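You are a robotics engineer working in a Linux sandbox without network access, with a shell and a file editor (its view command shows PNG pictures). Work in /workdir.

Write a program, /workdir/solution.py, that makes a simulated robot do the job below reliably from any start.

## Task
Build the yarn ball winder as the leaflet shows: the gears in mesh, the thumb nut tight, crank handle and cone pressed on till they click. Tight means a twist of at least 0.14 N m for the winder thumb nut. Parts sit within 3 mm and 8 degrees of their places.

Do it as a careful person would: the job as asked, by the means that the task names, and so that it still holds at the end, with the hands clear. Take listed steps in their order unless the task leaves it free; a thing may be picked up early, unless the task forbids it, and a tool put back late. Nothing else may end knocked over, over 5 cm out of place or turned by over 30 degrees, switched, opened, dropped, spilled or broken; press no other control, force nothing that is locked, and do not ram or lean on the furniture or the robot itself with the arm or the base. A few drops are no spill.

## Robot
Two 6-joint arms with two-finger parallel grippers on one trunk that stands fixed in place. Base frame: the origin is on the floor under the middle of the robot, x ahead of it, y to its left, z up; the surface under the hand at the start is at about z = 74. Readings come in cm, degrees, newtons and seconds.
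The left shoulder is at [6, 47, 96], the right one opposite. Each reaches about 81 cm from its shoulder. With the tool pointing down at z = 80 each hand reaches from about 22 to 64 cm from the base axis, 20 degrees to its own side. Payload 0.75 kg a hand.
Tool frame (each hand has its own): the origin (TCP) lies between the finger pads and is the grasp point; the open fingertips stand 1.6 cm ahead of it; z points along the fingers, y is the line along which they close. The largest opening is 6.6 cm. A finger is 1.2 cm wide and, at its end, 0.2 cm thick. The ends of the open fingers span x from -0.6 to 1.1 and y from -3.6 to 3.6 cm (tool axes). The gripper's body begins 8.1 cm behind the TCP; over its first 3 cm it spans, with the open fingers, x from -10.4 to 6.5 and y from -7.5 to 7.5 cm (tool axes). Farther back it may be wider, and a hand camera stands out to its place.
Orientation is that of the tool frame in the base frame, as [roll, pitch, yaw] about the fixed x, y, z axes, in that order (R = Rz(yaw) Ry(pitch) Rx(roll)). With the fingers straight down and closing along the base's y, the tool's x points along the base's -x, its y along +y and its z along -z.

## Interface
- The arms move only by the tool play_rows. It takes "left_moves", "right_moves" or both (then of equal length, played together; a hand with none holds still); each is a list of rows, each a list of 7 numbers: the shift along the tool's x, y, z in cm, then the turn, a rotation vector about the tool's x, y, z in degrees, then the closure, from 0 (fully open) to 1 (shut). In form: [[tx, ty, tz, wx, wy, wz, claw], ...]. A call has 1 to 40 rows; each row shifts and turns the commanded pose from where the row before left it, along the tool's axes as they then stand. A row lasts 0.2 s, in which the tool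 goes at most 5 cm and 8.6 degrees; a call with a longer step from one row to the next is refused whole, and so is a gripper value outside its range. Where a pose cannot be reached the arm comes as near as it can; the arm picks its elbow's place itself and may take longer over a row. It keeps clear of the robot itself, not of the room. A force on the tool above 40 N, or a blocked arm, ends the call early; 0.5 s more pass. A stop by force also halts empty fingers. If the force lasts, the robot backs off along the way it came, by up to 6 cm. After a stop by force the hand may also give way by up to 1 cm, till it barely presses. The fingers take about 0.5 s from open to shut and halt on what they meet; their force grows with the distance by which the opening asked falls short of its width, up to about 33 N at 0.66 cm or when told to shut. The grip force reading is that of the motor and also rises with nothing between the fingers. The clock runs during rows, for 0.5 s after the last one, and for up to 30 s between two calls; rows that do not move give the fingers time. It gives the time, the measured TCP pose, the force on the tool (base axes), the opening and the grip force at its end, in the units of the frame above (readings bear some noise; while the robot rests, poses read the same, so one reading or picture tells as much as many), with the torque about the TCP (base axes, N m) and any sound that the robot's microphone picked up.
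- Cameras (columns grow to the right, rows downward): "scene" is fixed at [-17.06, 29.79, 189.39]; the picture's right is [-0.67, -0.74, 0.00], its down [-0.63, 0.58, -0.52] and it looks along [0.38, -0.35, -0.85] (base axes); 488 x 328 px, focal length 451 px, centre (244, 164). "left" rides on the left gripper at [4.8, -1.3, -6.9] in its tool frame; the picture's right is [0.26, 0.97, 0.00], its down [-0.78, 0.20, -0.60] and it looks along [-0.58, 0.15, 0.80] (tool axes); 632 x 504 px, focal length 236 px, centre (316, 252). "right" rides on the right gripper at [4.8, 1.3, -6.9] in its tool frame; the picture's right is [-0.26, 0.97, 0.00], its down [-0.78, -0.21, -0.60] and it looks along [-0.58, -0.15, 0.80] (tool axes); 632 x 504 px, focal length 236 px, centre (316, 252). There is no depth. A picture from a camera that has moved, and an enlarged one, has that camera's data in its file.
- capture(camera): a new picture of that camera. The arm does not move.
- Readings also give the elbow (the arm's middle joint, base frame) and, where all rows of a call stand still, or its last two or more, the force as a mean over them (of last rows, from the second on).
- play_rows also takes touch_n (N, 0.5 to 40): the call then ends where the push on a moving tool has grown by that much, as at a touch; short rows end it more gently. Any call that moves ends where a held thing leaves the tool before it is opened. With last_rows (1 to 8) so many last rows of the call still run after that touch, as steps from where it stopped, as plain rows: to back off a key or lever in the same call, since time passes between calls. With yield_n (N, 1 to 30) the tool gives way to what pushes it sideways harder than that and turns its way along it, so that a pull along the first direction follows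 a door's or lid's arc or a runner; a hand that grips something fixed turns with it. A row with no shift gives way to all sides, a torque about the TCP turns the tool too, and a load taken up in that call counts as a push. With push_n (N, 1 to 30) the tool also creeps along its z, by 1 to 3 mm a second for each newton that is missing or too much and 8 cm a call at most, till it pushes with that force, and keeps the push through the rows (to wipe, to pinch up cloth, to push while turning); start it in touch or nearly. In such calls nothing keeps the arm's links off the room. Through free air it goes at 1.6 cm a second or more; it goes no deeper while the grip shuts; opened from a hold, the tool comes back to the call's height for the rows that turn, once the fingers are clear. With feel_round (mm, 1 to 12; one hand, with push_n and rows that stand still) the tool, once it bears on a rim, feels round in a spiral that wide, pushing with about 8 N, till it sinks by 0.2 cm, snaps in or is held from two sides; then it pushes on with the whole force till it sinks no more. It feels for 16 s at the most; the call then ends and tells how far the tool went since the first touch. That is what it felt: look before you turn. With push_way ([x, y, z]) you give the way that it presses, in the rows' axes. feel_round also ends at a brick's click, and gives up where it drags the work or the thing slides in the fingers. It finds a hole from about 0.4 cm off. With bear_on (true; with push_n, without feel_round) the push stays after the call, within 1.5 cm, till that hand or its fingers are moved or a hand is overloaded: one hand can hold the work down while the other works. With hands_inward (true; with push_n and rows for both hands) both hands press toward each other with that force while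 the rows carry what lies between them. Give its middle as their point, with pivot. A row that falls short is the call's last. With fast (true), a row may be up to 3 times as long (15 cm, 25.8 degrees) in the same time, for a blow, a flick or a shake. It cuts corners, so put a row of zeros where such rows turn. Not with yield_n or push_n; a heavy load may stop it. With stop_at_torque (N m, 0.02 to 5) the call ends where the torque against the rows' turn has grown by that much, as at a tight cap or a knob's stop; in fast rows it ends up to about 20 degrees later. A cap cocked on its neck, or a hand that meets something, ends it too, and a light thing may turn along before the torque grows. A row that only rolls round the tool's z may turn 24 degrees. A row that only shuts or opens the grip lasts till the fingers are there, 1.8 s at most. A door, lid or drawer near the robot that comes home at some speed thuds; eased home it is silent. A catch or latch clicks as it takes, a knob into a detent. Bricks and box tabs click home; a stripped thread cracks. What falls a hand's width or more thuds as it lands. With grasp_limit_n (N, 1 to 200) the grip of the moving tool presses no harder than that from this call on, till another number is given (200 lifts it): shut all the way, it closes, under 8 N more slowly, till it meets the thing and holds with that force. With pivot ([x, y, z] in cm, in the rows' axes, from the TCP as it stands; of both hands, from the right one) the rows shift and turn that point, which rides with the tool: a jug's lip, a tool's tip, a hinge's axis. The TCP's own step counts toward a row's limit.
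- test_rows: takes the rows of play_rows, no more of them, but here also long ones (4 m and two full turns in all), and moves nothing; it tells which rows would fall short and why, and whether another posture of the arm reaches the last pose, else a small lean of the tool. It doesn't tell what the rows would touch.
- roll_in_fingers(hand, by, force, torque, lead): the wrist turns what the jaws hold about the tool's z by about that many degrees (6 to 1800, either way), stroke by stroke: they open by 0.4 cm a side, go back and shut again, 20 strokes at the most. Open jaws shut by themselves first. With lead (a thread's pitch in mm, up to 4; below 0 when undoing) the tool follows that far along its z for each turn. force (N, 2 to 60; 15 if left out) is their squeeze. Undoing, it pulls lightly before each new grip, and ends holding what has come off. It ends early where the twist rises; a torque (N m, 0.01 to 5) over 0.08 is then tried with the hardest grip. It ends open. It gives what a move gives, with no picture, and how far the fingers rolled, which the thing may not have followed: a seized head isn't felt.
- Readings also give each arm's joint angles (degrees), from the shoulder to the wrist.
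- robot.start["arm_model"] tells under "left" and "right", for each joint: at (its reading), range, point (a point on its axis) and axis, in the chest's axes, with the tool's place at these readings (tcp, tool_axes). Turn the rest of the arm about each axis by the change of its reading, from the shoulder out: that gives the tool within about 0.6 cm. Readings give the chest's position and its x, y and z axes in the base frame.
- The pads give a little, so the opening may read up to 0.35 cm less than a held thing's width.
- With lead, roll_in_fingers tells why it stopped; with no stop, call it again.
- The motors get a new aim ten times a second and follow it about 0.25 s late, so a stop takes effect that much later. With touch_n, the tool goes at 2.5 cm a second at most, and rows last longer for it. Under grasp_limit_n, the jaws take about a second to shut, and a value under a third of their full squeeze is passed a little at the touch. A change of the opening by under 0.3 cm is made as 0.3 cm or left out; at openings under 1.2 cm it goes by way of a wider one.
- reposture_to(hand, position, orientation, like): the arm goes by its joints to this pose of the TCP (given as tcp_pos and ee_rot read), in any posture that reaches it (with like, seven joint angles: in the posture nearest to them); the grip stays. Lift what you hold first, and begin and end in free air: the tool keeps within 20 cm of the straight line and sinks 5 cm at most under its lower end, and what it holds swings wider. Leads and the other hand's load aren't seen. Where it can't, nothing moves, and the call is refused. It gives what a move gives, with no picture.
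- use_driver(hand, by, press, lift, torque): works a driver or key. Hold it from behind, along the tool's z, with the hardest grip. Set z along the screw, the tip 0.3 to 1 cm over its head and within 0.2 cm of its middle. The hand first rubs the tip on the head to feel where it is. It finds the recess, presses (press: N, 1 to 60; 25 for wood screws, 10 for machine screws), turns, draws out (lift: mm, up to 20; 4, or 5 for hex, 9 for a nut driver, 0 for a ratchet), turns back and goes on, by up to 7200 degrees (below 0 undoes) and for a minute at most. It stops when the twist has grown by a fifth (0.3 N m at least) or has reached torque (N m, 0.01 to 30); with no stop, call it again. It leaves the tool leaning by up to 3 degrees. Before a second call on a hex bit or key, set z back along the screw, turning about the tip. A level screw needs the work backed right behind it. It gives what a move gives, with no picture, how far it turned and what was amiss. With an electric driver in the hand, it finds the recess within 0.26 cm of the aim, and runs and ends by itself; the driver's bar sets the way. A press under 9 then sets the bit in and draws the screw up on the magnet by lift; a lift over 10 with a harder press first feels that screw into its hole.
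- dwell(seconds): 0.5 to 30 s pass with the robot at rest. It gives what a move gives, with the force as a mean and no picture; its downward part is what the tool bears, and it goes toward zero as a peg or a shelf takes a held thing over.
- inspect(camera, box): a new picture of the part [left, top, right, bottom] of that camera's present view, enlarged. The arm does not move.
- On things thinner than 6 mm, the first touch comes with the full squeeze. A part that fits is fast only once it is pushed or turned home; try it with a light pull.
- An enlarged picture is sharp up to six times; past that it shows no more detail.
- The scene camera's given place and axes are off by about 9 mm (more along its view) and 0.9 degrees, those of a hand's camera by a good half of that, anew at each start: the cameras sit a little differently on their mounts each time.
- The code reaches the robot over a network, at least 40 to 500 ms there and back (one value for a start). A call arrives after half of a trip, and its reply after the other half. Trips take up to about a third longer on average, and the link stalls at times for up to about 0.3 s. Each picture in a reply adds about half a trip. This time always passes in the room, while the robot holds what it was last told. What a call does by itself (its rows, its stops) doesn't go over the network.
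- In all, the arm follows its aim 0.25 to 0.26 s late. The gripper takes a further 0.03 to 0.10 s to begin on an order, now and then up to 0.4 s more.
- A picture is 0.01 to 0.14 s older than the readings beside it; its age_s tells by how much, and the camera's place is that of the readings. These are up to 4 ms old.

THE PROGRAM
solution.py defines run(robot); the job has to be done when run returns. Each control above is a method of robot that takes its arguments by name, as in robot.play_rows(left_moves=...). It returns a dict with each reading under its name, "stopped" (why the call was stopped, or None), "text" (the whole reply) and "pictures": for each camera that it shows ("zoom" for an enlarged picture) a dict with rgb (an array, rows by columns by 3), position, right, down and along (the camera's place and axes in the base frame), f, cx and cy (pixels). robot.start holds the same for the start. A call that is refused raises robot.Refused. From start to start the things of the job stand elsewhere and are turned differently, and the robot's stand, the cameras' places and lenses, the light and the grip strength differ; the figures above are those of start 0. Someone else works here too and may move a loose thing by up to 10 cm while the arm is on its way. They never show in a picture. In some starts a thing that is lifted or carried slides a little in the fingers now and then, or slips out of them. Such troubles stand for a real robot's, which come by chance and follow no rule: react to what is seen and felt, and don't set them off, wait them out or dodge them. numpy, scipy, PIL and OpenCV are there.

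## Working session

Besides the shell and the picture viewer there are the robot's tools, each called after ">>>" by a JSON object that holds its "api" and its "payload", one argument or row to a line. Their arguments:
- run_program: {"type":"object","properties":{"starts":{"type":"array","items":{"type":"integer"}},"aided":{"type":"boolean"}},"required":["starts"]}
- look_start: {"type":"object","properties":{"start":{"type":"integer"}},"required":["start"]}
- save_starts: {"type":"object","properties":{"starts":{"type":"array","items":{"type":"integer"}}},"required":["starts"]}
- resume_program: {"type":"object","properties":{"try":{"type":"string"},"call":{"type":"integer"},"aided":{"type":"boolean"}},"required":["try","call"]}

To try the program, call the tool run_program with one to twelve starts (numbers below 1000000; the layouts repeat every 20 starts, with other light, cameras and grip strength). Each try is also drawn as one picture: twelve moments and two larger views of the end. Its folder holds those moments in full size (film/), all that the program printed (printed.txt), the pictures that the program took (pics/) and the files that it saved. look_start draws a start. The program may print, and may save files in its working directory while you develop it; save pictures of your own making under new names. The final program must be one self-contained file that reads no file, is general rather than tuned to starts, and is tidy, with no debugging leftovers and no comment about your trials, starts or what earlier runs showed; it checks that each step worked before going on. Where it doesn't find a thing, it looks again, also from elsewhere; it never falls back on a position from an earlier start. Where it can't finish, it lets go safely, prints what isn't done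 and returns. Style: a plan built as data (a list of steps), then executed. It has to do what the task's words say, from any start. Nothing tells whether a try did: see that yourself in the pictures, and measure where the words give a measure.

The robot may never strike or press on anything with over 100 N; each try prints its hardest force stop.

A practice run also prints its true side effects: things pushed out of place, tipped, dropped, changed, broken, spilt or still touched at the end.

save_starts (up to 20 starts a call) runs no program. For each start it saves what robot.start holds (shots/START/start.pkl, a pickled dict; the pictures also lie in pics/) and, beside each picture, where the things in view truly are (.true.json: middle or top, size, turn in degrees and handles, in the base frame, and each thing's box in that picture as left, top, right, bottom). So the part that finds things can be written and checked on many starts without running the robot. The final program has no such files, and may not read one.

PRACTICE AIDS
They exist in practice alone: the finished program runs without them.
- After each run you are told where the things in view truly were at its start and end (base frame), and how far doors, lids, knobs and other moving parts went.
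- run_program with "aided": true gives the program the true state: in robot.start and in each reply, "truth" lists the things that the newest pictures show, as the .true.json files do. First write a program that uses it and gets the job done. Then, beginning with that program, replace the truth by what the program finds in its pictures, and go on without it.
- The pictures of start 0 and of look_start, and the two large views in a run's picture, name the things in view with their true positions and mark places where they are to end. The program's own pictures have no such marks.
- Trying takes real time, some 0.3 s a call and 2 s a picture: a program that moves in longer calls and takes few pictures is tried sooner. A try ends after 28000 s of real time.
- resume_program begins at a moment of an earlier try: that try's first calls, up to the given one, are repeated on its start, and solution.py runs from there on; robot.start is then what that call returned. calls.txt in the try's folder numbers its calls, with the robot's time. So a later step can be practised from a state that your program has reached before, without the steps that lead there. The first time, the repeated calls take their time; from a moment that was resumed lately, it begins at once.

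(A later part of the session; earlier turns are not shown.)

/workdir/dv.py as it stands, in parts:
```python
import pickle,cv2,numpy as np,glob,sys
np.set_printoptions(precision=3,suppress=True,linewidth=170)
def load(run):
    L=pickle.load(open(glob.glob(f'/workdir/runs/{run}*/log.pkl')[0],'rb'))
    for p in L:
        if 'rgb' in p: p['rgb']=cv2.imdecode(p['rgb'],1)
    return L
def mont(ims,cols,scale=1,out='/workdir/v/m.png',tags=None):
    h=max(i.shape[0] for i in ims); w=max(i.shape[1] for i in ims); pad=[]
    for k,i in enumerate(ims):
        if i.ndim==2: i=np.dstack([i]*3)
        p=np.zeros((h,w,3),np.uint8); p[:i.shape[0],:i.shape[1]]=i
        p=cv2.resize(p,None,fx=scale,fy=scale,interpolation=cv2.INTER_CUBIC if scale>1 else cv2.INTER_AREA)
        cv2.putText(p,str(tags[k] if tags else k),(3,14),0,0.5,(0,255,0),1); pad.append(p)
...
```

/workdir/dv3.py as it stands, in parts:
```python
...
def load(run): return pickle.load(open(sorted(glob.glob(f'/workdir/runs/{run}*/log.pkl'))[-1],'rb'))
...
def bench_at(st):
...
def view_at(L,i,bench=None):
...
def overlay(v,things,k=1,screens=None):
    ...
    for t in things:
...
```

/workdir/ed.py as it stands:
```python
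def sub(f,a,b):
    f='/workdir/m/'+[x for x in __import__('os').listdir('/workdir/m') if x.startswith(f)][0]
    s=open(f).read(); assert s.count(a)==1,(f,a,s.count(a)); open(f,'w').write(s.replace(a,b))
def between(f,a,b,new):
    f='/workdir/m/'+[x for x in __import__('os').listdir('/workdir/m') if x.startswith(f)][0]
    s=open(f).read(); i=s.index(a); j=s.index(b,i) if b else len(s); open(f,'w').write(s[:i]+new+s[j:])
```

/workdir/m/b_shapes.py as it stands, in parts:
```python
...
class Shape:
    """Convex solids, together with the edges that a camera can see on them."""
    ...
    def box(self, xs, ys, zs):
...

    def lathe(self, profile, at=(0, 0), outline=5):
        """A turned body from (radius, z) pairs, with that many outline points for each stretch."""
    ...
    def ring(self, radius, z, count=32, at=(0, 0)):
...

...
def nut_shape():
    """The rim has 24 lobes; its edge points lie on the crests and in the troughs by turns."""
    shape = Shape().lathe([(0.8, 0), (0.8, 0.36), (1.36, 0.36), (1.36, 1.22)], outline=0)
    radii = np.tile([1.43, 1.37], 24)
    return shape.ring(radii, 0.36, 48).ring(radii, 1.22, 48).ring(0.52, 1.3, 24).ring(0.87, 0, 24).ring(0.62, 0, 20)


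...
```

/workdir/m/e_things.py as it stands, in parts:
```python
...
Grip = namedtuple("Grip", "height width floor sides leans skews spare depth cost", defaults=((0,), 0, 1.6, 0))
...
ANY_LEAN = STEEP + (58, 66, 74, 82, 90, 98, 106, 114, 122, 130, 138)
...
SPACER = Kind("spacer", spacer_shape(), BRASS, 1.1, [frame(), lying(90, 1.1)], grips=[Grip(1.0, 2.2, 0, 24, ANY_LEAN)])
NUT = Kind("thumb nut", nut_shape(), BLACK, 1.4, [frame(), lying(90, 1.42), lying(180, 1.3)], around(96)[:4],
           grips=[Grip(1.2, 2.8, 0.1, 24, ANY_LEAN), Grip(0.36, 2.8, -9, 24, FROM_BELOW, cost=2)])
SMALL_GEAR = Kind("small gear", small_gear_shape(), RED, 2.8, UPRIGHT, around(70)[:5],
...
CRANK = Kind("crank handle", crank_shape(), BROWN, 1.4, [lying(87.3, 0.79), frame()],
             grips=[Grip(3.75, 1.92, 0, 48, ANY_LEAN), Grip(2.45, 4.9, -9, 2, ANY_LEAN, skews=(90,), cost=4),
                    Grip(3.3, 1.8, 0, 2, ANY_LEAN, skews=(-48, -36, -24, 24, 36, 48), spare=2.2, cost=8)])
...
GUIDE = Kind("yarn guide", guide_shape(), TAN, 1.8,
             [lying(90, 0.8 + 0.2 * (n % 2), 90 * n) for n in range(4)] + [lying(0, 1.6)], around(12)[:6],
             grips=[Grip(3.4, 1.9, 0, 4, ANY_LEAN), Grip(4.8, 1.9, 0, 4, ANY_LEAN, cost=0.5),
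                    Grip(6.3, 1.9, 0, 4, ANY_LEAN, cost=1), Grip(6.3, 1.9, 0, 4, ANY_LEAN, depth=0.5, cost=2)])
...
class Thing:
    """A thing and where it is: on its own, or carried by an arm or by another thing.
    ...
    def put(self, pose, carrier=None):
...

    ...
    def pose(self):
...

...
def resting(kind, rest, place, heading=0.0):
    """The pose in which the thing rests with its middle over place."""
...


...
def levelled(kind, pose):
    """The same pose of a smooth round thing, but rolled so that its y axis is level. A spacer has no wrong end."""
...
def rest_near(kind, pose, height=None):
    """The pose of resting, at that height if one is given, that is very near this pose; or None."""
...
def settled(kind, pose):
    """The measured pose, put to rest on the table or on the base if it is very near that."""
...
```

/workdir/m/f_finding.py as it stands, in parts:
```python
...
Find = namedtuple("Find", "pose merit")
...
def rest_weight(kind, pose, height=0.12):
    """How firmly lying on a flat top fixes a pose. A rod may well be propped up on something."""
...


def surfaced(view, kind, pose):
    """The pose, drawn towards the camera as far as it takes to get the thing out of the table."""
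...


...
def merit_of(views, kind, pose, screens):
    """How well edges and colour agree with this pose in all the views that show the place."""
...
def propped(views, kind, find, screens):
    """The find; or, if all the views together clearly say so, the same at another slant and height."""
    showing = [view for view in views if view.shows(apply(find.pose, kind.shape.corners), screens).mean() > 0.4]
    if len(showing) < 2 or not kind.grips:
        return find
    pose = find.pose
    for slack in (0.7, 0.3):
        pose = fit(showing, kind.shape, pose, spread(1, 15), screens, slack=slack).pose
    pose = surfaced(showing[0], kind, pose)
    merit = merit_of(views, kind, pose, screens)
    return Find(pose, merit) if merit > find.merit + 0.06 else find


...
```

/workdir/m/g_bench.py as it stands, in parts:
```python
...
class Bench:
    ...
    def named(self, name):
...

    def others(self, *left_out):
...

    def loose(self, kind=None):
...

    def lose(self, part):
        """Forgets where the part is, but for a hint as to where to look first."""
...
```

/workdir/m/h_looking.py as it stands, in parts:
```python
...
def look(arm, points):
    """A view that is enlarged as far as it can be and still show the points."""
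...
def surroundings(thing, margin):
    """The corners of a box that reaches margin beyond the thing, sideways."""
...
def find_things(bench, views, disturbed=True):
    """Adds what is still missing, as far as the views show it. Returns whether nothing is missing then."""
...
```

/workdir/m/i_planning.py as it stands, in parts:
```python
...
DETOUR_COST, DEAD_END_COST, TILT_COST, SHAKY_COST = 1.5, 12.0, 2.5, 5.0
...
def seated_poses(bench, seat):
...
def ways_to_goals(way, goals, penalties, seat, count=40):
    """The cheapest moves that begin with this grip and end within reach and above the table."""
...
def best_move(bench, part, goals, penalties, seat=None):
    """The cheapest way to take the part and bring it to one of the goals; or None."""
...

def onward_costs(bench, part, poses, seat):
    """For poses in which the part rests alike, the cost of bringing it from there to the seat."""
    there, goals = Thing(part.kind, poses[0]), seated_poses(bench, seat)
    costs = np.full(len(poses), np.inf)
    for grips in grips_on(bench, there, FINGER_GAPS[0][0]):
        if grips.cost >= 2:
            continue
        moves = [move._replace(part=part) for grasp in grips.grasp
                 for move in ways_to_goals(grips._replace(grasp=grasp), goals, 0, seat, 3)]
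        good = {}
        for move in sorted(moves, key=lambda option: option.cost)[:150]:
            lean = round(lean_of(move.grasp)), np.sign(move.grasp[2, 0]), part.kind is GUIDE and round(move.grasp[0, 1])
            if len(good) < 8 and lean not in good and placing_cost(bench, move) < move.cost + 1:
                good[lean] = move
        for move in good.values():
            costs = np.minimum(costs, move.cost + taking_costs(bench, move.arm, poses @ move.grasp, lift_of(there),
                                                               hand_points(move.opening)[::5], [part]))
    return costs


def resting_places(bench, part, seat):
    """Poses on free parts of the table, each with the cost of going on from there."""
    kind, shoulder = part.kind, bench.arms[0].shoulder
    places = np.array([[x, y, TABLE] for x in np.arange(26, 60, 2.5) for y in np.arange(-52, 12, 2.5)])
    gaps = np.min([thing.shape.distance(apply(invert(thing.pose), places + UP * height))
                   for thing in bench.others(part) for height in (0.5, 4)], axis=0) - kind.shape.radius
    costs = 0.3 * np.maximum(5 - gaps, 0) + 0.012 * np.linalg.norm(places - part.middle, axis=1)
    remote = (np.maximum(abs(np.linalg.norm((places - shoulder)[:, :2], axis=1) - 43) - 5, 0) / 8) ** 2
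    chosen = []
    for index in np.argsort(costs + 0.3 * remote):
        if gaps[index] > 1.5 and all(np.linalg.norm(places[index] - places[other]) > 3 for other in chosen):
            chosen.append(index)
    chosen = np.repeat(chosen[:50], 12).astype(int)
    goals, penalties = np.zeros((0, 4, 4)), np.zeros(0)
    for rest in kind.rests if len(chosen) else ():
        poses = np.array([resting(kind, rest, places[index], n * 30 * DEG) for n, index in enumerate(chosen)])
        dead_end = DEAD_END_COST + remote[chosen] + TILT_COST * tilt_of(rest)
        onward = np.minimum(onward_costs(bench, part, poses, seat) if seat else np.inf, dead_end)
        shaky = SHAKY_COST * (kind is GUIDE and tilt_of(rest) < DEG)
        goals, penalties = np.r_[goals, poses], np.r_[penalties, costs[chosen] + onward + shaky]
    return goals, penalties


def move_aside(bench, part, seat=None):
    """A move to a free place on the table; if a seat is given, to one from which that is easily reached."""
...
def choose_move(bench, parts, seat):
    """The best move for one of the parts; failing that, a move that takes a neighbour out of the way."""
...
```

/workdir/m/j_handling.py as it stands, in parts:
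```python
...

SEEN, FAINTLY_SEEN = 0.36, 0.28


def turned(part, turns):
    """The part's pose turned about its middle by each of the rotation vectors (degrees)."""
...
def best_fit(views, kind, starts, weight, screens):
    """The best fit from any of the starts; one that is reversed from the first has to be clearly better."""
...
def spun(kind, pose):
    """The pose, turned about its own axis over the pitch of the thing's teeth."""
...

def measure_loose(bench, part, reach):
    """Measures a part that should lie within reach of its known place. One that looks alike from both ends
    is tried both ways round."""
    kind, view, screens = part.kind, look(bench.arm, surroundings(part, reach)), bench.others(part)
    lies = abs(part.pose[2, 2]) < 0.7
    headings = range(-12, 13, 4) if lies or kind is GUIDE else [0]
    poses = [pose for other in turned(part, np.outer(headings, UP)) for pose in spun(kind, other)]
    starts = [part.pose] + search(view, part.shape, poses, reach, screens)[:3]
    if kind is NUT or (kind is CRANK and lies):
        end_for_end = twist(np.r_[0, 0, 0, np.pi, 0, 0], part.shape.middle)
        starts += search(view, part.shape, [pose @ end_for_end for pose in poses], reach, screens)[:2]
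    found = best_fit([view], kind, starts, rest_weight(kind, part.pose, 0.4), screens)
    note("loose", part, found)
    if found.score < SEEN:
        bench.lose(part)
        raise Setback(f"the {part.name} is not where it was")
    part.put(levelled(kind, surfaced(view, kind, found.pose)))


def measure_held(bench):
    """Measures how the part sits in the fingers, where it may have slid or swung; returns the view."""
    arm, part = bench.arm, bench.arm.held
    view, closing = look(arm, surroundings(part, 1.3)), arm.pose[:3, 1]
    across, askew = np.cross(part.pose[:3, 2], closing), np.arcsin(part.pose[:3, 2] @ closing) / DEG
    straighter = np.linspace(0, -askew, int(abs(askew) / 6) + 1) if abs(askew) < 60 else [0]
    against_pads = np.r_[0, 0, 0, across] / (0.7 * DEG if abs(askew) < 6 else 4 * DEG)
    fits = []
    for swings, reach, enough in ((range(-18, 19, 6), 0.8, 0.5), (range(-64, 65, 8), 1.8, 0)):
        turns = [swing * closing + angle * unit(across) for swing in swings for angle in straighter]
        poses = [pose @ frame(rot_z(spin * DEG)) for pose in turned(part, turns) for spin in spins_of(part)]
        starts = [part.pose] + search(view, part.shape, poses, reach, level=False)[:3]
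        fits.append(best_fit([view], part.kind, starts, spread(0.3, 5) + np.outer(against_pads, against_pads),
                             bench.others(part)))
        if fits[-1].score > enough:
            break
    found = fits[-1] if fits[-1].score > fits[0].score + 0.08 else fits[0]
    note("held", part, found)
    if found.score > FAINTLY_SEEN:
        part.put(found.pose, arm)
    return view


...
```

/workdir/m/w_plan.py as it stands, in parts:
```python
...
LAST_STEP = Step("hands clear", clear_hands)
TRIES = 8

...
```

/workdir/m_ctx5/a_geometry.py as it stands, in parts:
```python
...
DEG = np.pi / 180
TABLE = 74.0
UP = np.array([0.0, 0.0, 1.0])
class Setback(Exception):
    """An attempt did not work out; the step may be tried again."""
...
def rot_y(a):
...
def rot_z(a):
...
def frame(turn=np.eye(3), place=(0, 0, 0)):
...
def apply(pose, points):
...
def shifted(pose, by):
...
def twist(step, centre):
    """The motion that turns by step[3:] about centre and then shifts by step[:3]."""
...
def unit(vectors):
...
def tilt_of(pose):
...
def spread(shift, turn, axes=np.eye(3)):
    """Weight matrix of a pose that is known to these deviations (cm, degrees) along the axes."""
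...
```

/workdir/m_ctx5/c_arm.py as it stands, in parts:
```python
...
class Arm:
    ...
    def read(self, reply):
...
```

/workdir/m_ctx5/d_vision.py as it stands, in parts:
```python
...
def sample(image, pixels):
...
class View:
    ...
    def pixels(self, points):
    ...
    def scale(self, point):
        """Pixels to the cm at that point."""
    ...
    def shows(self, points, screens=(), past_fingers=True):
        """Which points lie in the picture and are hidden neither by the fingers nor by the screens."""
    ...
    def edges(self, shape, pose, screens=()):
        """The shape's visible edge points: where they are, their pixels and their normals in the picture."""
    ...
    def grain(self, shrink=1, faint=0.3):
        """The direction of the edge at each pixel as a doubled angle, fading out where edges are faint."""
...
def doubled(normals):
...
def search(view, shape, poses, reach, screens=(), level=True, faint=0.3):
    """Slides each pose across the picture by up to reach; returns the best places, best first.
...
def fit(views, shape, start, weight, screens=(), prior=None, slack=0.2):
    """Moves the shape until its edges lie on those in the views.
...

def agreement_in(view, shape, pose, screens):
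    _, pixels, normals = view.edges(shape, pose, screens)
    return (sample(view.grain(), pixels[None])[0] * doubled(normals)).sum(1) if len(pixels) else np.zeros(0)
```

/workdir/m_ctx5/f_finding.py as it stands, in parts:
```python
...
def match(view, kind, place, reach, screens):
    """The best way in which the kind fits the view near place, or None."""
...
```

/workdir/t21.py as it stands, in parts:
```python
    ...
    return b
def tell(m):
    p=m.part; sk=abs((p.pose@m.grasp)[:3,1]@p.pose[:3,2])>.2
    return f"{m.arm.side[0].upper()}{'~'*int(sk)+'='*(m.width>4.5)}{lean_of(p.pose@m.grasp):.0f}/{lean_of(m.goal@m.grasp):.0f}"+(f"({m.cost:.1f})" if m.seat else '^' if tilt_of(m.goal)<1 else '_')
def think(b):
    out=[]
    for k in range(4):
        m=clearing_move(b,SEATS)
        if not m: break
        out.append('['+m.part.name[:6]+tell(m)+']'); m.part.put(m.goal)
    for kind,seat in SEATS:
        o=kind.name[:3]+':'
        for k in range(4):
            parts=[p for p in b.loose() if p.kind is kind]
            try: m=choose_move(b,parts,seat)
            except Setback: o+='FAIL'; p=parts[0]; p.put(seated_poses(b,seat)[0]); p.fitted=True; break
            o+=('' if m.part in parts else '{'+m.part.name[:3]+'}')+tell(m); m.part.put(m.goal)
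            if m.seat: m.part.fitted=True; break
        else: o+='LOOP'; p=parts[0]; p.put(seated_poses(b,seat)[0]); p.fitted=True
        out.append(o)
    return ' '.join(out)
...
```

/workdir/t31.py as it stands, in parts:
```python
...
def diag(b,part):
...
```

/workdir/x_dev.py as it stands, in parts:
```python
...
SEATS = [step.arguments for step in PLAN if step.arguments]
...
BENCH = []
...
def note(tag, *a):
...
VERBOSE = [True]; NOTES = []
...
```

```bash
cd /workdir && cat > t33.py <<'EOF'
from dv3 import *
import dv3,re
VERBOSE[0]=False
def lost_state(run,i):
    L=load(run); b=bench_at(L['views'][i]['state']); BENCH[:]=[b]; b.robot.calls=0; return L,b
if __name__=='__main__':
  for f in sorted(glob.glob('runs/02[46]*/notes.txt')):
    run=f.split('/')[1]; L=None
    for line in open(f):
        m=re.match(r'c\d+ v(\d+) loose thumb nut s([\d.]+)',line)
        if not m: continue
        L=L or load(run); i=int(m[1]); b,v=view_at(L,i); BENCH[:]=[b]; b.robot.calls=0
        part=b.named('thumb nut')[0]; sc=[]
        for flip in (0,1):
            poses=[p@twist(np.r_[0,0,0,np.pi*flip,0,0],part.shape.middle) for p in spun(NUT,part.pose)]
            st=search(v,part.shape,poses,1.0,b.others(part))[:3]
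            sc.append(best_fit([v],NUT,st,rest_weight(NUT,part.pose,.4),b.others(part)).score if st else 0)
        print(run,i,m[2],np.round(sc,2),end=' | ')
    print()
EOF
python t33.py | cut -c1-600; grep -n "found\|SETBACK" runs/026_start12/notes.txt | tail -12 | cut -c1-150
```

```text
024_start0 111 0.57 [0.57 0.38] | 024_start0 112 0.61 [0.61 0.41] | 024_start0 115 0.62 [0.62 0.41] | 024_start0 116 0.64 [0.64 0.44] | 024_start0 117 0.60 [0.6  0.44] | 
024_start1 91 0.62 [0.62 0.49] | 024_start1 92 0.53 [0.53 0.42] | 024_start1 101 0.64 [0.64 0.45] | 024_start1 102 0.62 [0.61 0.41] | 024_start1 103 0.64 [0.59 0.4 ] | 024_start1 104 0.64 [0.64 0.43] | 024_start1 105 0.61 [0.61 0.41] | 
024_start8 72 0.56 [0.57 0.4 ] | 024_start8 73 0.51 [0.51 0.37] | 024_start8 74 0.55 [0.51 0.37] | 024_start8 75 0.56 [0.56 0.4 ] | 024_start8 76 0.51 [0.5  0.38] | 
026_start12 64 0.55 [0.55 0.39] | 026_start12 65 0.54 [0.54 0.39] | 026_start12 69 0.55 [0.55 0.46] | 026_start12 70 0.53 [0.53 0.45] | 
026_start2 86 0.60 [0.63 0.28] | 026_start2 87 0.56 [0.56 0.36] | 
026_start3 90 0.56 [0.56 0.39] | 026_start3 91 0.65 [0.65 0.29] | 
026_start4 102 0.53 [0.53 0.38] | 026_start4 103 0.52 [0.51 0.33] | 026_start4 106 0.55 [0.55 0.37] | 026_start4 107 0.57 [0.55 0.4 ] | 026_start4 108 0.51 [0.5  0.34] | 
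026_start5 90 0.64 [0.64 0.47] | 026_start5 91 0.61 [0.61 0.45] | 
026_start7 88 0.64 [0.64 0.47] | 026_start7 89 0.58 [0.58 0.44] | 026_start7 92 0.57 [0.57 0.44] | 026_start7 93 0.64 [0.64 0.42] | 026_start7 94 0.55 [0.55 0.39] | 026_start7 97 0.59 [0.58 0.41] | 026_start7 98 0.63 [0.63 0.43] | 026_start7 99 0.55 [0.55 0.37] | 026_start7 102 0.58 [0.58 0.4 ] | 026_start7 103 0.60 [0.6  0.42] | 026_start7 104 0.55 [0.56 0.39] | 026_start7 107 0.50 [0.51 0.34] | 026_start7 108 0.56 [0.55 0.39] | 026_start7 109 0.56 [0.55 0.38] | 026_start7 112 0.60 [0.6  0.41] | 026_start7 113 0.64 [0.64 0.43] | 026_start7 114 0.58 [0.58 0.4 ] | 026_start7 117 0.60 [0.6  0.41
026_start8 81 0.57 [0.57 0.4 ] | 026_start8 82 0.47 [0.47 0.37] | 026_start8 85 0.65 [0.65 0.46] | 026_start8 86 0.70 [0.69 0.45] | 026_start8 87 0.65 [0.65 0.43] | 
026_start9 88 0.56 [0.56 0.28] | 026_start9 89 0.54 [0.54 0.41] | 
8:c44 v19 found spacer 0.98 [37.81 -1.92 74.5 ] 0.00
9:c44 v19 found thumb nut 0.95 [ 37.04 -29.64  74.61] 0.00
10:c44 v19 found crank handle 0.92 [ 59.3  -22.9   74.91] 87.30
104:c165 v66 SETBACK the right arm stopped in row 8 (right hand): the held thing left the tool; the commanded pose is now the measured one
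105:c176 v68 found thumb nut 0.75 [ 39.23 -33.33  74.61] 0.00
375:c487 v103 SETBACK the thumb nut does not come tight
627:c773 v131 SETBACK the thumb nut does not come tight
879:c1058 v159 SETBACK the thumb nut does not come tight
1131:c1347 v187 SETBACK the thumb nut does not come tight
1383:c1633 v215 SETBACK the thumb nut does not come tight
1635:c1917 v243 SETBACK the thumb nut does not come tight
1887:c2205 v271 SETBACK the thumb nut does not come tight
```

```bash
cd /workdir && cat > t34.py <<'EOF'
from t33 import *
L=load('026_start12'); ims=[]
for i in (64,65,69,70):
    b,v=view_at(L,i); part=b.named('thumb nut')[0]
    for flip in (None,0,1):
        if flip is not None:
            poses=[p@twist(np.r_[0,0,0,np.pi*flip,0,0],part.shape.middle) for p in spun(NUT,part.pose)]
            st=search(v,part.shape,poses,1.0,b.others(part))[:3]
            t=Thing(NUT,best_fit([v],NUT,st,rest_weight(NUT,part.pose,.4),b.others(part)).pose)
        c=v.pixels(part.middle); r=int(2*v.scale(part.middle)); k=160/r
        img=overlay(v,[] if flip is None else [t],k); c=(c*k).astype(int); img=np.pad(img,((160,160),(160,160),(0,0)))[c[1]:c[1]+320,c[0]:c[0]+320].copy()
        ims.append((255*(img/255.)**.6).astype(np.uint8))
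mont(ims,6,.8)
EOF
python t34.py
```

```text
(no output)
```

View /workdir/v/m.png

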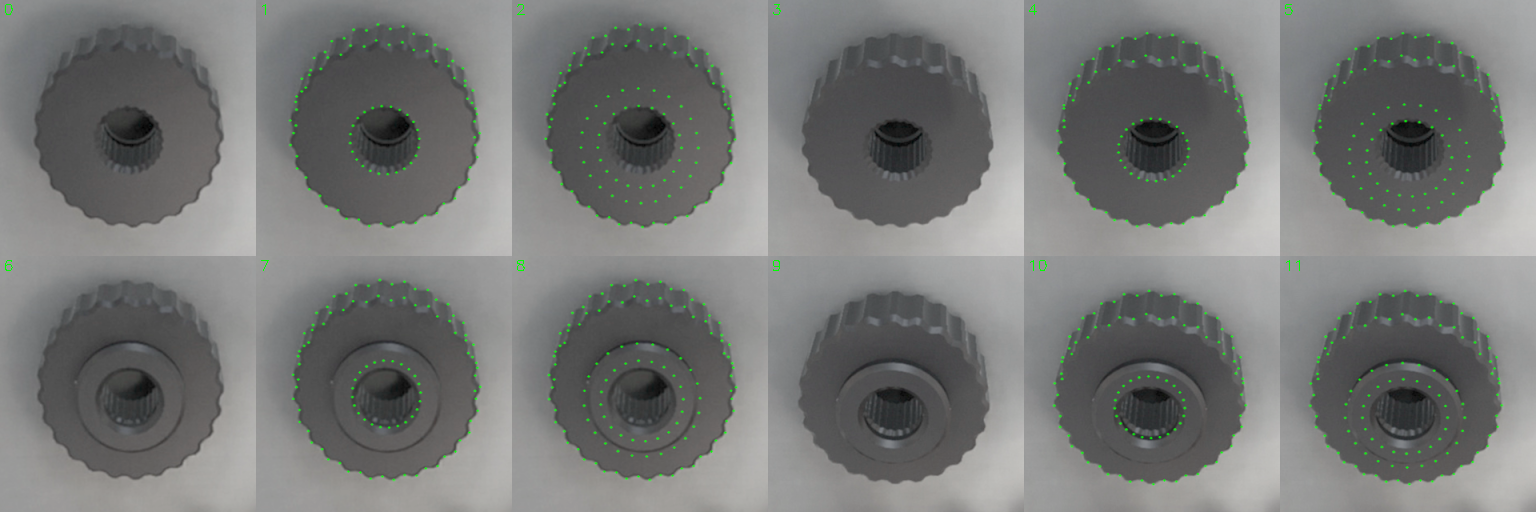

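```bash
cd /workdir && python - <<'EOF'
from ed import *
sub('b_','.ring(0.87, 0, 24).ring(0.62, 0, 20)','.ring(0.45, 0, 20)')
EOF
cat > t35.py <<'EOF'
from t33 import *
def collar(v,pose,scr):
    if pose[2,2]>0: pose=pose@twist(np.r_[0,0,0,np.pi,0,0],np.array([0,0,.79]))
    out=[]
    for r,z in((.76,0),(.8,0),(.84,0),(.8,.36),(.84,.36),(.88,.36)):
        s=Shape().box((-.1,.1),(-.1,.1),(1,1.1)).ring(r,z,32)
        _,px,n=v.edges(s,pose,scr)
        out.append((sample(v.grain(1,.1),px[None])[0]*doubled(n)).sum(1).mean() if len(px) else np.nan)
    return np.round(out,2)
for run,idx in (('026_start12',(64,65,67,68,69,70,71)),('026_start7',(88,89,92,93,150,151)),('024_start1',(91,92)),('024_start8',(72,73)),('026_start8',(81,82)),('026_start4',(102,103)),('026_start5',(90,91))):
    L=load(run)
    for i in idx:
        st=L['views'][i if run!='026_start12' or i not in(67,68) else 69]['state']
        if run=='026_start7' and i>=150: st=L['views'][152]['state']
        b,v=view_at(L,i,bench_at(st)); 
        if not b.named('thumb nut'): continue
        part=b.named('thumb nut')[0]
        s=search(v,part.shape,spun(NUT,part.pose),1.0,b.others(part))[:3]
        if not s: continue
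        f=best_fit([v],NUT,s,rest_weight(NUT,part.pose,.4),b.others(part))
        print(run,i,round(v.scale(part.middle)),round(f.score,2),collar(v,f.pose,b.others(part)))
EOF
python t35.py
```

```text
026_start12 64 59 0.55 [ 0.    0.03  0.01  0.03  0.01 -0.01]
026_start12 65 78 0.54 [-0.   -0.02  0.01 -0.02 -0.02  0.02]
026_start12 67 17 0.69 [0.51 0.56 0.6  0.59 0.61 0.6 ]
026_start12 68 12 0.79 [0.62 0.53 0.46 0.56 0.58 0.56]
026_start12 69 59 0.55 [0.7  0.4  0.75 0.49 0.45 0.46]
026_start12 70 79 0.53 [0.63 0.21 0.45 0.39 0.28 0.17]
026_start12 71 82 0.43 [0.63 0.18 0.29 0.34 0.36 0.18]
026_start7 88 61 0.64 [ 0.03  0.03 -0.03  0.01  0.   -0.03]
026_start7 89 85 0.58 [ 0.01 -0.02 -0.02 -0.02  0.01 -0.03]
026_start7 92 63 0.57 [-0.03  0.02  0.08  0.01 -0.    0.01]
026_start7 93 59 0.64 [0.03 0.08 0.05 0.   0.02 0.03]
026_start7 150 15 0.72 [ 0.   -0.01  0.03 -0.03 -0.03 -0.01]
026_start7 151 17 0.72 [0.37 0.44 0.48 0.07 0.05 0.02]
024_start1 91 63 0.62 [ 0.    0.01  0.02 -0.02 -0.02  0.04]
024_start1 92 83 0.53 [-0.    0.02  0.02  0.01 -0.02  0.  ]
024_start8 72 59 0.57 [ 0.    0.03 -0.01 -0.03 -0.03 -0.02]
024_start8 73 80 0.51 [ 0.04 -0.01 -0.02  0.07  0.08 -0.01]
026_start8 81 59 0.57 [-0.02 -0.03 -0.03  0.03 -0.02 -0.  ]
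026_start8 82 80 0.47 [ 0.02 -0.01 -0.01 -0.03  0.05 -0.02]
026_start4 102 59 0.53 [ 0.08  0.03 -0.03  0.01  0.02 -0.02]
026_start4 103 79 0.51 [ 0.1  -0.06 -0.    0.03 -0.   -0.02]
026_start5 90 59 0.64 [ 0.    0.06  0.11  0.02 -0.08  0.02]
026_start5 91 78 0.61 [ 0.08  0.05  0.05  0.09 -0.02  0.  ]
```

```bash
cd /workdir && python - <<'EOF'
from ed import *
sub('b_','.ring(0.45, 0, 20)','.ring(0.76, 0, 24)')
between('j_','def measure_loose','def measure_held','''def end_for_end(kind, pose):
    return pose @ twist(np.r_[0, 0, 0, np.pi, 0, 0], kind.shape.middle)


def by_collar(view, pose, screens):
    """The nut's pose or its reverse, by whether the face that the camera sees has the faint collar."""
    facing = unit(view.eye - pose[:3, 3]) @ pose[:3, 2]
    collar_seen = pose if facing < 0 else end_for_end(NUT, pose)
    agreement = agreement_in(view, NUT_COLLAR, collar_seen, screens, faint=0.1)
    if abs(facing) < 0.5 or len(agreement) < 16 or 0.2 < agreement.mean() < 0.35:
        return pose
    return pose if (facing < 0) == (agreement.mean() > 0.3) else end_for_end(NUT, pose)


def measure_loose(bench, part, reach):
    """Measures a part that should lie within reach of its known place, though perhaps the other way round."""
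    kind, view, screens = part.kind, look(bench.arm, surroundings(part, reach)), bench.others(part)
    lies = abs(part.pose[2, 2]) < 0.7
    headings = range(-12, 13, 4) if lies or kind is GUIDE else [0]
    poses = [pose for other in turned(part, np.outer(headings, UP)) for pose in spun(kind, other)]
    starts = [part.pose] + search(view, part.shape, poses, reach, screens)[:3]
    if kind is CRANK and lies:
        starts += search(view, part.shape, [end_for_end(kind, pose) for pose in poses], reach, screens)[:2]
    found = best_fit([view], kind, starts, rest_weight(kind, part.pose, 0.4), screens)
    note("loose", part, found)
    if found.score < SEEN:
        bench.lose(part)
        raise Setback(f"the {part.name} is not where it was")
    pose = by_collar(view, found.pose, screens) if kind is NUT else found.pose
    part.put(levelled(kind, surfaced(view, kind, pose)))


''')
sub('j_','SEEN, FAINTLY_SEEN = 0.36, 0.28\n','SEEN, FAINTLY_SEEN = 0.36, 0.28\nNUT_COLLAR = Shape().lathe([(0.7, 0.05), (0.7, 1.2)], outline=0).ring(0.76, 0)\n')
sub('d_','''def agreement_in(view, shape, pose, screens):''','''def agreement_in(view, shape, pose, screens, faint=0.3):''')
sub('d_','''sample(view.grain(), pixels[None])''','''sample(view.grain(1, faint), pixels[None])''')
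sub('w_','TRIES = 8','TRIES = 10')
EOF
cat > t36.py <<'EOF'
from t33 import *
import t21
def replay(run,i,name,fn,*a):
    L=load(run); b,v=view_at(L,i); BENCH[:]=[b]; b.robot.calls=0; part=[t for t in b.named(name) if not t.fitted][0]
    dv3.look=lambda arm,pts: v
    fn(b,part,*a); return b,part
for i in (64,65,69,70):
    b,p=replay('026_start12',i,'thumb nut',measure_loose,1.0); print(i,p.middle,tilt_of(p.pose)/DEG)
# the crank in start 9
L,b=lost_state('026_start9',22); b=bench_at(L['states']['s1'][1]); BENCH[:]=[b]; b.robot.calls=0
old=b.named('crank handle')[0]; print(old.middle,old.pose[:3,2]); b.things=b.others(old)
views=[view_at(L,i,b)[1] for i in range(0,24) if L['views'][i]['f']<700 or i>13]
t=time.time(); VERBOSE[0]=True; find_things(b,views,False); c=b.named('crank handle')[0]; print(c.middle,c.pose[:3,2],time.time()-t)
EOF
python t36.py; grep -h -i "crank" runs/026_start9/*.txt | head -5 | cut -c1-200; python - <<'EOF'
import pickle
L=pickle.load(open('/workdir/runs/026_start9/log.pkl','rb')); print([(i,round(v['f'])) for i,v in enumerate(L['views'][:26])])
EOF
```

```text
64 [ 36.98 -29.63  74.65] 0.33901588889347284
65 [ 36.97 -29.59  74.7 ] 0.3334880538461311
69 [ 39.23 -33.29  74.37] 179.92001738800286
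70 [ 39.25 -33.3   74.39] 179.63283605598247
[42.93 -3.34 75.17] [-0.24  0.89 -0.39]
c0 v-1 found crank handle 0.79 [42.9  -3.26 75.29] 112.60
[42.9  -3.26 75.29] [-0.24  0.89 -0.38] 18.54482364654541
c52 v23 found crank handle 0.72 [42.93 -3.34 75.17] 112.91
c348 v114 STEP crank handle pressed on to the large gear's pin
c348 v114 SETBACK there is no way to move the crank handle
c350 v114 SETBACK there is no way to move the crank handle
c351 v114 SETBACK there is no way to move the crank handle
[(0, 472), (1, 472), (2, 472), (3, 472), (4, 472), (5, 472), (6, 472), (7, 472), (8, 472), (9, 472), (10, 472), (11, 472), (12, 472), (13, 472), (14, 368), (15, 400), (16, 460), (17, 464), (18, 473), (19, 438), (20, 497), (21, 436), (22, 466), (23, 356), (24, 943), (25, 943)]
```

```bash
cd /workdir && python - <<'EOF'
import json,glob
for f in glob.glob('shots/9/pics/*.true.json')[:1]:
    d=json.load(open(f)); d=d if isinstance(d,list) else d.get('things',d)
    for t in d:
        if any(k in str(t.get('name')) for k in('crank','spacer','base')): print({k:v for k,v in t.items() if k!='box'})
EOF
cat > t37.py <<'EOF'
from t33 import *
from t31 import diag
L=load('026_start9'); b=bench_at(L['states']['s1'][1]); BENCH[:]=[b]; b.robot.calls=0
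c=b.named('crank handle')[0]
views=[view_at(L,i,b)[1] for i in range(0,24) if i not in(1,3,5,9,11,13) ]
scr=b.others(c)
showing = [view for view in views if view.shows(apply(c.pose, c.shape.corners), scr).mean() > 0.4]; print([v.number for v in showing])
pose=c.pose
for slack in(.7,.3,.3):
    f=fit(showing,c.shape,pose,spread(1,15),scr,slack=slack); pose=f.pose; print(f.score,apply(pose,c.shape.middle),pose[:3,2],merit_of(views,CRANK,pose,scr),apply(pose,c.shape.corners)[:,2].min())
c.put(levelled(CRANK,pose)); diag(b,c)
ims=[]
for v in showing[:12]:
    cc=v.pixels(c.middle); r=int(4*v.scale(c.middle)); k=130/r
    img=overlay(v,[c],k,scr); cc=(cc*k).astype(int); ims.append(np.pad(img,((130,130),(130,130),(0,0)))[cc[1]:cc[1]+260,cc[0]:cc[0]+260].copy())
mont(ims,6,1)
EOF
python t37.py
```

```text
{'name': 'brass spacer', 'centre': [61.6, 15.4, 74.5], 'size': [2.2, 2.2, 1.0], 'yaw': 43.0, 'tilt': 0, 'foot_top_z': [74.0, 75.0]}
{'name': 'brass spacer', 'centre': [41.6, -5.0, 74.5], 'size': [2.2, 2.2, 1.0], 'yaw': -46.0, 'tilt': 0, 'foot_top_z': [74.0, 75.0]}
{'name': 'crank handle', 'centre': [42.4, -3.5, 75.5], 'size': [1.9, 1.9, 4.9], 'yaw': -169.0, 'tilt': 111, 'foot_top_z': [73.6, 77.5]}
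[2, 6, 7, 10, 14, 17, 18, 19, 20, 21, 23]
0.5636541 [42.847 -3.188 75.515] [-0.244  0.902 -0.355] 0.8072063011496408 73.97020313357405
0.5617122 [42.846 -3.19  75.51 ] [-0.243  0.902 -0.357] 0.8072220915686162 73.96249126622081
0.5616331 [42.846 -3.19  75.51 ] [-0.243  0.902 -0.357] 0.8071315081757193 73.96224765089542
1.3 right 1.92 68 35 best room [-0.583  0.151  2.     1.138] lean 15 ['base']
1.3 left 1.92 68 31 best room [-0.538 -0.285  2.     0.804] lean 38 ['base']
1.3 right 1.8 44 16 best room [-0.784  0.416  2.     1.628] lean 12 ['base']
1.3 left 1.8 44 18 best room [-0.784  0.416  2.     1.628] lean 12 ['base']
0.6 right 1.92 82 43 best room [-0.325 -0.     2.     0.879] lean 21 ['base', 'crank handle']
0.6 left 1.92 82 36 best room [-0.266 -0.062  2.     0.821] lean 46 ['base']
0.6 right 1.8 60 19 best room [-0.633  0.386  2.     1.524] lean 15 ['base']
0.6 left 1.8 60 28 best room [-0.62   0.312  2.     1.483] lean 15 ['base', 'crank handle']
```

View /workdir/v/m.png

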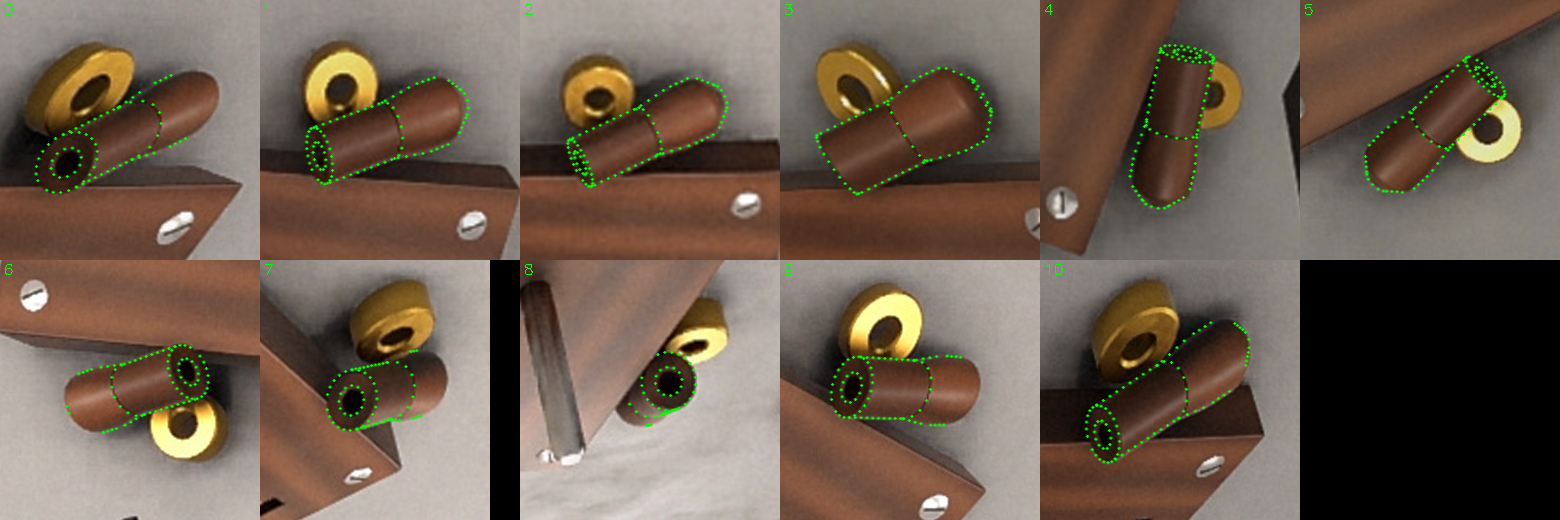

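```bash
cd /workdir && python - <<'EOF'
from ed import *
sub('f_','''    return Find(pose, merit) if merit > find.merit + 0.06 else find''','''    margin = -0.02 if rest_near(kind, find.pose) is None else 0.06
    return Find(pose, merit) if merit > find.merit + margin else find''')
sub('f_','''"""The find; or, if all the views together clearly say so, the same at another slant and height."""''','''"""The find at the slant and height that all the views give together, unless it rests and that fits as well."""''')
EOF
cat > t38.py <<'EOF'
from t33 import *
from t31 import diag
L=load('026_start9'); b=bench_at(L['states']['s1'][1]); BENCH[:]=[b]; b.robot.calls=0
c=b.named('crank handle')[0]
z=unit(np.array([-0.243,0.902,-0.357])); pose=frame(rot_z(np.arctan2(z[1],z[0]))@rot_y(np.arccos(z[2]))); c.put(shifted(pose,np.array([42.846,-3.19,75.51])-apply(pose,c.shape.middle)))
b.things=b.others(*b.named('spacer'))
for g in (Grip(3.75,1.92,0,48,ANY_LEAN),Grip(4.2,1.9,0,48,ANY_LEAN),Grip(3.75,1.92,0,48,ANY_LEAN,depth=.45),Grip(4.2,1.9,0,48,ANY_LEAN,depth=.45),Grip(1.2,1.58,-9,48,ANY_LEAN,depth=.45),Grip(2.2,1.58,-9,48,ANY_LEAN,depth=.45)):
    print(g.height,g.depth); c.kind=CRANK._replace(grips=[g]); diag(b,c)
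EOF
python t38.py
```

```text
3.75 1.6
1.3 right 1.92 68 35 best room [-0.583  0.15   2.     1.138] lean 15 ['base']
1.3 left 1.92 68 31 best room [-0.538 -0.285  2.     0.804] lean 38 ['base']
0.6 right 1.92 82 43 best room [-0.325  0.     2.     0.879] lean 21 ['base']
0.6 left 1.92 82 36 best room [-0.266 -0.062  2.     0.821] lean 46 ['base']
4.2 1.6
1.3 right 1.9 36 19 best room [-0.595 -0.157  2.     1.077] lean 15 ['base']
1.3 left 1.9 36 18 best room [-0.582 -0.372  2.     0.348] lean 45 ['base']
0.6 right 1.9 48 25 best room [-0.387 -0.011  2.     1.047] lean 14 ['base']
0.6 left 1.9 48 22 best room [-0.263  0.037  2.     0.826] lean 22 ['base']
3.75 0.45
1.3 right 1.92 69 34 best room [-0.583  0.15   2.     1.138] lean 15 ['base']
1.3 left 1.92 69 32 best room [-0.538 -0.285  2.     0.804] lean 38 ['base']
0.6 right 1.92 83 42 best room [-0.325  0.     2.     0.879] lean 21 ['base']
0.6 left 1.92 83 37 best room [-0.266 -0.062  2.     0.821] lean 46 ['base']
4.2 0.45
1.3 right 1.9 36 19 best room [-0.595 -0.157  2.     1.077] lean 15 ['base']
1.3 left 1.9 36 18 best room [-0.582 -0.372  2.     0.348] lean 45 ['base']
0.6 right 1.9 48 25 best room [-0.387 -0.011  2.     1.047] lean 14 ['base']
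0.6 left 1.9 48 22 best room [-0.263  0.037  2.     0.826] lean 22 ['base']
1.2 0.45
1.3 right 1.58 306 135 best room [0.138 0.066 2.    1.616] lean 28 []
1.3 left 1.58 306 92 best room [0.065 0.019 2.    1.804] lean 42 []
0.6 right 1.58 306 135 best room [-0.1   -0.113  2.     1.724] lean 36 ['base', 'crank handle']
0.6 left 1.58 306 92 best room [-0.1   -0.113  2.     1.724] lean 36 ['base', 'crank handle']
2.2 0.45
1.3 right 1.58 212 103 best room [ 0.012 -0.004  2.     1.535] lean 38 ['crank handle']
1.3 left 1.58 212 76 best room [ 0.012 -0.004  2.     1.535] lean 38 ['crank handle']
0.6 right 1.58 288 130 best room [-0.189 -0.128  2.     1.112] lean 36 ['base', 'crank handle']
0.6 left 1.58 288 91 best room [-0.189 -0.128  2.     1.112] lean 36 ['base', 'crank handle']
```

```bash
cd /workdir && python - <<'EOF'
from ed import *
sub('e_','''grips=[Grip(3.75, 1.92, 0, 48, ANY_LEAN), Grip(2.45, 4.9, -9, 2, ANY_LEAN, skews=(90,), cost=4),''','''grips=[Grip(3.75, 1.92, 0, 48, ANY_LEAN), Grip(1.3, 1.58, 0, 24, ANY_LEAN, depth=0.6, cost=3),
                    Grip(2.45, 4.9, -9, 2, ANY_LEAN, skews=(90,), cost=4),''')
EOF
cat > t39.py <<'EOF'
from t33 import *
import t21
exec(open('t21.py').read().split("def tell")[1].split("def think")[0].join(["def tell",""]))
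def chain_moves(b,kind,seat,n=5):
    for k in range(n):
        t=time.time()
        try: m=choose_move(b,b.loose(kind),seat)
        except Setback as e: print('  FAIL',e); return
        print('  ',m.part.name,tell(m),'w',round(m.width,2),'cost',round(m.cost,1),m.goal[:3,3],round(tilt_of(m.goal)/DEG),f'{time.time()-t:.0f}s',flush=True)
        m.arm.held=None; m.part.put(m.goal)
        if m.seat: return
if __name__=='__main__':
    L=load('026_start9'); b=bench_at(L['states']['s7'][1]); c=b.named('crank handle')[0]
    z=unit(np.array([-0.243,0.902,-0.357])); pose=frame(rot_z(np.arctan2(z[1],z[0]))@rot_y(np.arccos(z[2]))); c.put(shifted(pose,np.array([42.846,-3.19,75.51])-apply(pose,c.shape.middle)))
    print(9); chain_moves(b,*SEATS[5])
    L=load('026_start2'); b=bench_at(L['states']['s7'][1]); print(2); chain_moves(b,*SEATS[5])
    L=load('026_start4'); b,v=view_at(L,171); dv3.look=lambda arm,pts: v; BENCH[:]=[b]; b.robot.calls=0; measure_held(b); print(4); chain_moves(b,*SEATS[7])
    L=load('026_start12'); b=bench_at(L['views'][69]['state']); n=b.named('thumb nut')[0]; n.put(settled(NUT,end_for_end(NUT,n.pose))); print('flipped nut',n.middle); chain_moves(b,*SEATS[4])
EOF
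timeout 560 python t39.py
```

```text
9
   crank handle R28/27_ w 1.58 cost 8.6 [ 32.28 -14.88  74.79] 87 5s
   crank handle R41/46^ w 1.92 cost 1.5 [ 33.5 -17.   74. ] 0 3s
   crank handle R0/0(0.2) w 1.92 cost 0.2 [ 44.44 -17.4   78.17] 0 2s
2
   crank handle R47/40^ w 1.92 cost 1.9 [26.   0.5 74. ] 0 6s
   crank handle R0/0(0.2) w 1.92 cost 0.2 [ 41.86 -22.78  78.05] 0 3s
4
   yarn guide L38/39(17.5) w 1.89 cost 17.5 [48.55 -6.8  75.96] 0 0s
flipped nut [ 39.23 -33.33  74.69]
   thumb nut R32/58_ w 2.8 cost 20.6 [ 35.7  -23.97  75.42] 90 3s
   thumb nut R0/0_ w 2.8 cost 16.1 [ 35.7  -23.97  75.42] 90 1s
   thumb nut R0/0_ w 2.8 cost 16.1 [ 35.7  -23.97  75.42] 90 1s
   thumb nut R0/0_ w 2.8 cost 16.1 [ 35.7  -23.97  75.42] 90 1s
   thumb nut R0/0_ w 2.8 cost 16.1 [ 35.7  -23.97  75.42] 90 1s
```

```bash
cd /workdir && python - <<'EOF'
from ed import *
sub('i_','''def onward_costs(bench, part, poses, seat):
    """For poses in which the part rests alike, the cost of bringing it from there to the seat."""
    there, goals = Thing(part.kind, poses[0]), seated_poses(bench, seat)
    costs = np.full(len(poses), np.inf)''','''def onward_costs(bench, part, poses, goals, penalties, seat=None):
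    """For poses in which the part rests alike, the cost of bringing it from there to one of the goals."""
    there, costs = Thing(part.kind, poses[0]), np.full(len(poses), np.inf)''')
sub('i_','ways_to_goals(grips._replace(grasp=grasp), goals, 0, seat, 3)]','ways_to_goals(grips._replace(grasp=grasp), goals, penalties, seat, 3)]')
between('i_','    for rest in kind.rests if len(chosen) else ():','        shaky =','''    for rest in sorted(kind.rests, key=tilt_of) if len(chosen) else ():
        poses = np.array([resting(kind, rest, places[index], n * 30 * DEG) for n, index in enumerate(chosen)])
        onward = onward_costs(bench, part, poses, seated_poses(bench, seat), 0, seat) if seat else np.inf
        if seat and len(goals) and np.isinf(onward).all():
            easiest = np.argsort(penalties)[:100]
            onward = onward_costs(bench, part, poses, goals[easiest], penalties[easiest] + DETOUR_COST)
        onward = np.minimum(onward, DEAD_END_COST + remote[chosen] + TILT_COST * tilt_of(rest))
''')
sub('e_','FROM_BELOW, cost=2)','FROM_BELOW, cost=1)')
EOF
cat > t40.py <<'EOF'
from t39 import *
L=load('026_start12')
for h in(0,1):
    b=bench_at(L['views'][69]['state']); n=b.named('thumb nut')[0]; n.put(settled(NUT,shifted(end_for_end(NUT,n.pose),(h*12,h*-8,0)))); print('flipped nut',n.middle); chain_moves(b,*SEATS[4])
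for h in range(0,360,90):
    b=bench_at(L['views'][69]['state']); n=b.named('thumb nut')[0]; n.put(resting(NUT,NUT.rests[1],n.middle*[1,1,0]+TABLE*UP,h*DEG)); print('rim nut',h); chain_moves(b,*SEATS[4])
    b=bench_at(L['states']['s2'][1]); n=b.named('spacer')[0]; b.things=b.others(b.named('spacer')[1]); n.put(resting(SPACER,SPACER.rests[1],n.middle*[1,1,0]+TABLE*UP,h*DEG)); print('rim spacer',h); chain_moves(b,*SEATS[0])
L=load('026_start4')
for h in range(0,360,90):
    b=bench_at(L['states']['s9'][1]); n=b.named('yarn guide')[0]; n.put(resting(GUIDE,GUIDE.rests[h//90%2],np.array([36,0,TABLE]),h*DEG)); print('lying guide',h); chain_moves(b,*SEATS[7])
EOF
timeout 560 python t40.py; (python t21.py "range(20)" > t21.out 2>&1 &)
```

```text
flipped nut [ 39.23 -33.33  74.69]
   thumb nut R32/58_ w 2.8 cost 7.0 [ 33.2  -26.47  75.42] 90 4s
   thumb nut R38/52^ w 2.8 cost 1.9 [ 36.  -24.5  74. ] 0 2s
   thumb nut R0/0(0.1) w 2.8 cost 0.1 [ 48.45 -29.44  79.86] 0 1s
flipped nut [ 51.23 -41.33  74.69]
   thumb nut R32/58_ w 2.8 cost 19.5 [ 53.2  -51.47  75.42] 90 5s
   thumb nut R0/0_ w 2.8 cost 3.6 [ 54.03 -47.3   75.42] 90 2s
   thumb nut R50/40^ w 2.8 cost 1.8 [ 48.5 -52.   74. ] 0 2s
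   thumb nut R0/0(0.1) w 2.8 cost 0.1 [ 48.45 -29.44  79.86] 0 1s
rim nut 0
   thumb nut R17/8_ w 2.8 cost 3.7 [ 30.7  -23.97  75.42] 90 2s
   thumb nut R50/40^ w 2.8 cost 2.1 [ 33.5 -27.   74. ] 0 2s
   thumb nut R0/0(0.2) w 2.8 cost 0.2 [ 48.45 -29.44  79.86] 0 1s
rim spacer 0
   spacer R0/0_ w 2.2 cost 4.1 [ 36.43 -22.25  75.1 ] 90 2s
   spacer R0/0_ w 2.2 cost 4.0 [ 36.43 -22.25  75.1 ] 90 2s
   spacer R0/0_ w 2.2 cost 4.0 [ 36.43 -22.25  75.1 ] 90 2s
   spacer R0/0_ w 2.2 cost 4.0 [ 36.43 -22.25  75.1 ] 90 2s
   spacer R0/0_ w 2.2 cost 4.0 [ 36.43 -22.25  75.1 ] 90 2s
rim nut 90
   thumb nut R15/0_ w 2.8 cost 4.2 [ 36.3  -25.03  75.42] 90 2s
   thumb nut R44/46^ w 2.8 cost 1.6 [ 36. -17.  74.] 0 2s
   thumb nut R0/0(0.1) w 2.8 cost 0.1 [ 48.45 -29.44  79.86] 0 1s
rim spacer 90
   spacer R38/52^ w 2.2 cost 2.0 [ 36. -17.  74.] 0 2s
   spacer R0/0(0.6) w 2.2 cost 0.6 [ 48.55 -20.16  76.01] 0 2s
rim nut 180
   thumb nut R8/8_ w 2.8 cost 3.6 [ 36.3  -25.03  75.42] 90 2s
   thumb nut R44/46^ w 2.8 cost 1.6 [ 36. -17.  74.] 0 2s
   thumb nut R0/0(0.1) w 2.8 cost 0.1 [ 48.45 -29.44  79.86] 0 1s
rim spacer 180
   spacer R0/0_ w 2.2 cost 4.0 [ 36.43 -22.25  75.1 ] 90 2s
   spacer R0/0_ w 2.2 cost 4.0 [ 36.43 -22.25  75.1 ] 90 2s
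   spacer R0/0_ w 2.2 cost 4.0 [ 36.43 -22.25  75.1 ] 90 2s
   spacer R0/0_ w 2.2 cost 4.0 [ 36.43 -22.25  75.1 ] 90 2s
   spacer R0/0_ w 2.2 cost 4.0 [ 36.43 -22.25  75.1 ] 90 2s
rim nut 270
   thumb nut R17/8_ w 2.8 cost 4.0 [ 30.7  -23.97  75.42] 90 2s
   thumb nut R50/40^ w 2.8 cost 2.1 [ 33.5 -27.   74. ] 0 2s
   thumb nut R0/0(0.2) w 2.8 cost 0.2 [ 48.45 -29.44  79.86] 0 1s
rim spacer 270
   spacer R50/40^ w 2.2 cost 2.0 [ 31. -22.  74.] 0 2s
   spacer R0/0(0.6) w 2.2 cost 0.6 [ 48.55 -20.16  76.01] 0 2s
lying guide 0
   yarn guide L8/82(21.7) w 1.9 cost 21.7 [48.55 -6.8  75.96] 0 1s
lying guide 90
   yarn guide R8/82(19.2) w 1.9 cost 19.2 [48.55 -6.8  75.96] 0 1s
lying guide 180
   yarn guide L24/66(9.9) w 1.9 cost 9.9 [48.55 -6.8  75.96] 0 0s
lying guide 270
   yarn guide R44/46(4.5) w 1.9 cost 4.5 [48.55 -6.8  75.96] 0 0s
```

```bash
cd /workdir && cat > t41.py <<'EOF'
from t39 import *
L=load('026_start12'); b=bench_at(L['states']['s2'][1]); n=b.named('spacer')[0]; b.things=b.others(b.named('spacer')[1]); n.put(resting(SPACER,SPACER.rests[1],n.middle*[1,1,0]+TABLE*UP,0))
seat=SEATS[0][1]
for k in range(2):
    d=best_move(b,n,seated_poses(b,seat),0.,seat); a=move_aside(b,n,seat); print(d and (tell(d),d.cost),tell(a),a.cost,a.goal[:3,2],a.goal[:3,1],a.part.pose[:3,1]); n.put(a.goal)
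print(onward_costs(b,n,n.pose[None],seated_poses(b,seat),0,seat), onward_costs(b,n,levelled(SPACER,n.pose)[None],seated_poses(b,seat),0,seat))
EOF
python t41.py; cat t21.out
```

```text
('R24/66(9.7)', np.float64(9.694455843146779)) R0/0_ 4.076905525949104 [-0.87  0.5   0.  ] [-0.5  -0.87  0.  ] [0. 1. 0.]
('R44/46(8.2)', np.float64(8.209550803606984)) R0/0_ 3.9696183888434304 [-0.87  0.5   0.  ] [-0.5  -0.87  0.  ] [-0.5  -0.87  0.  ]
[3.8] [3.8]
```

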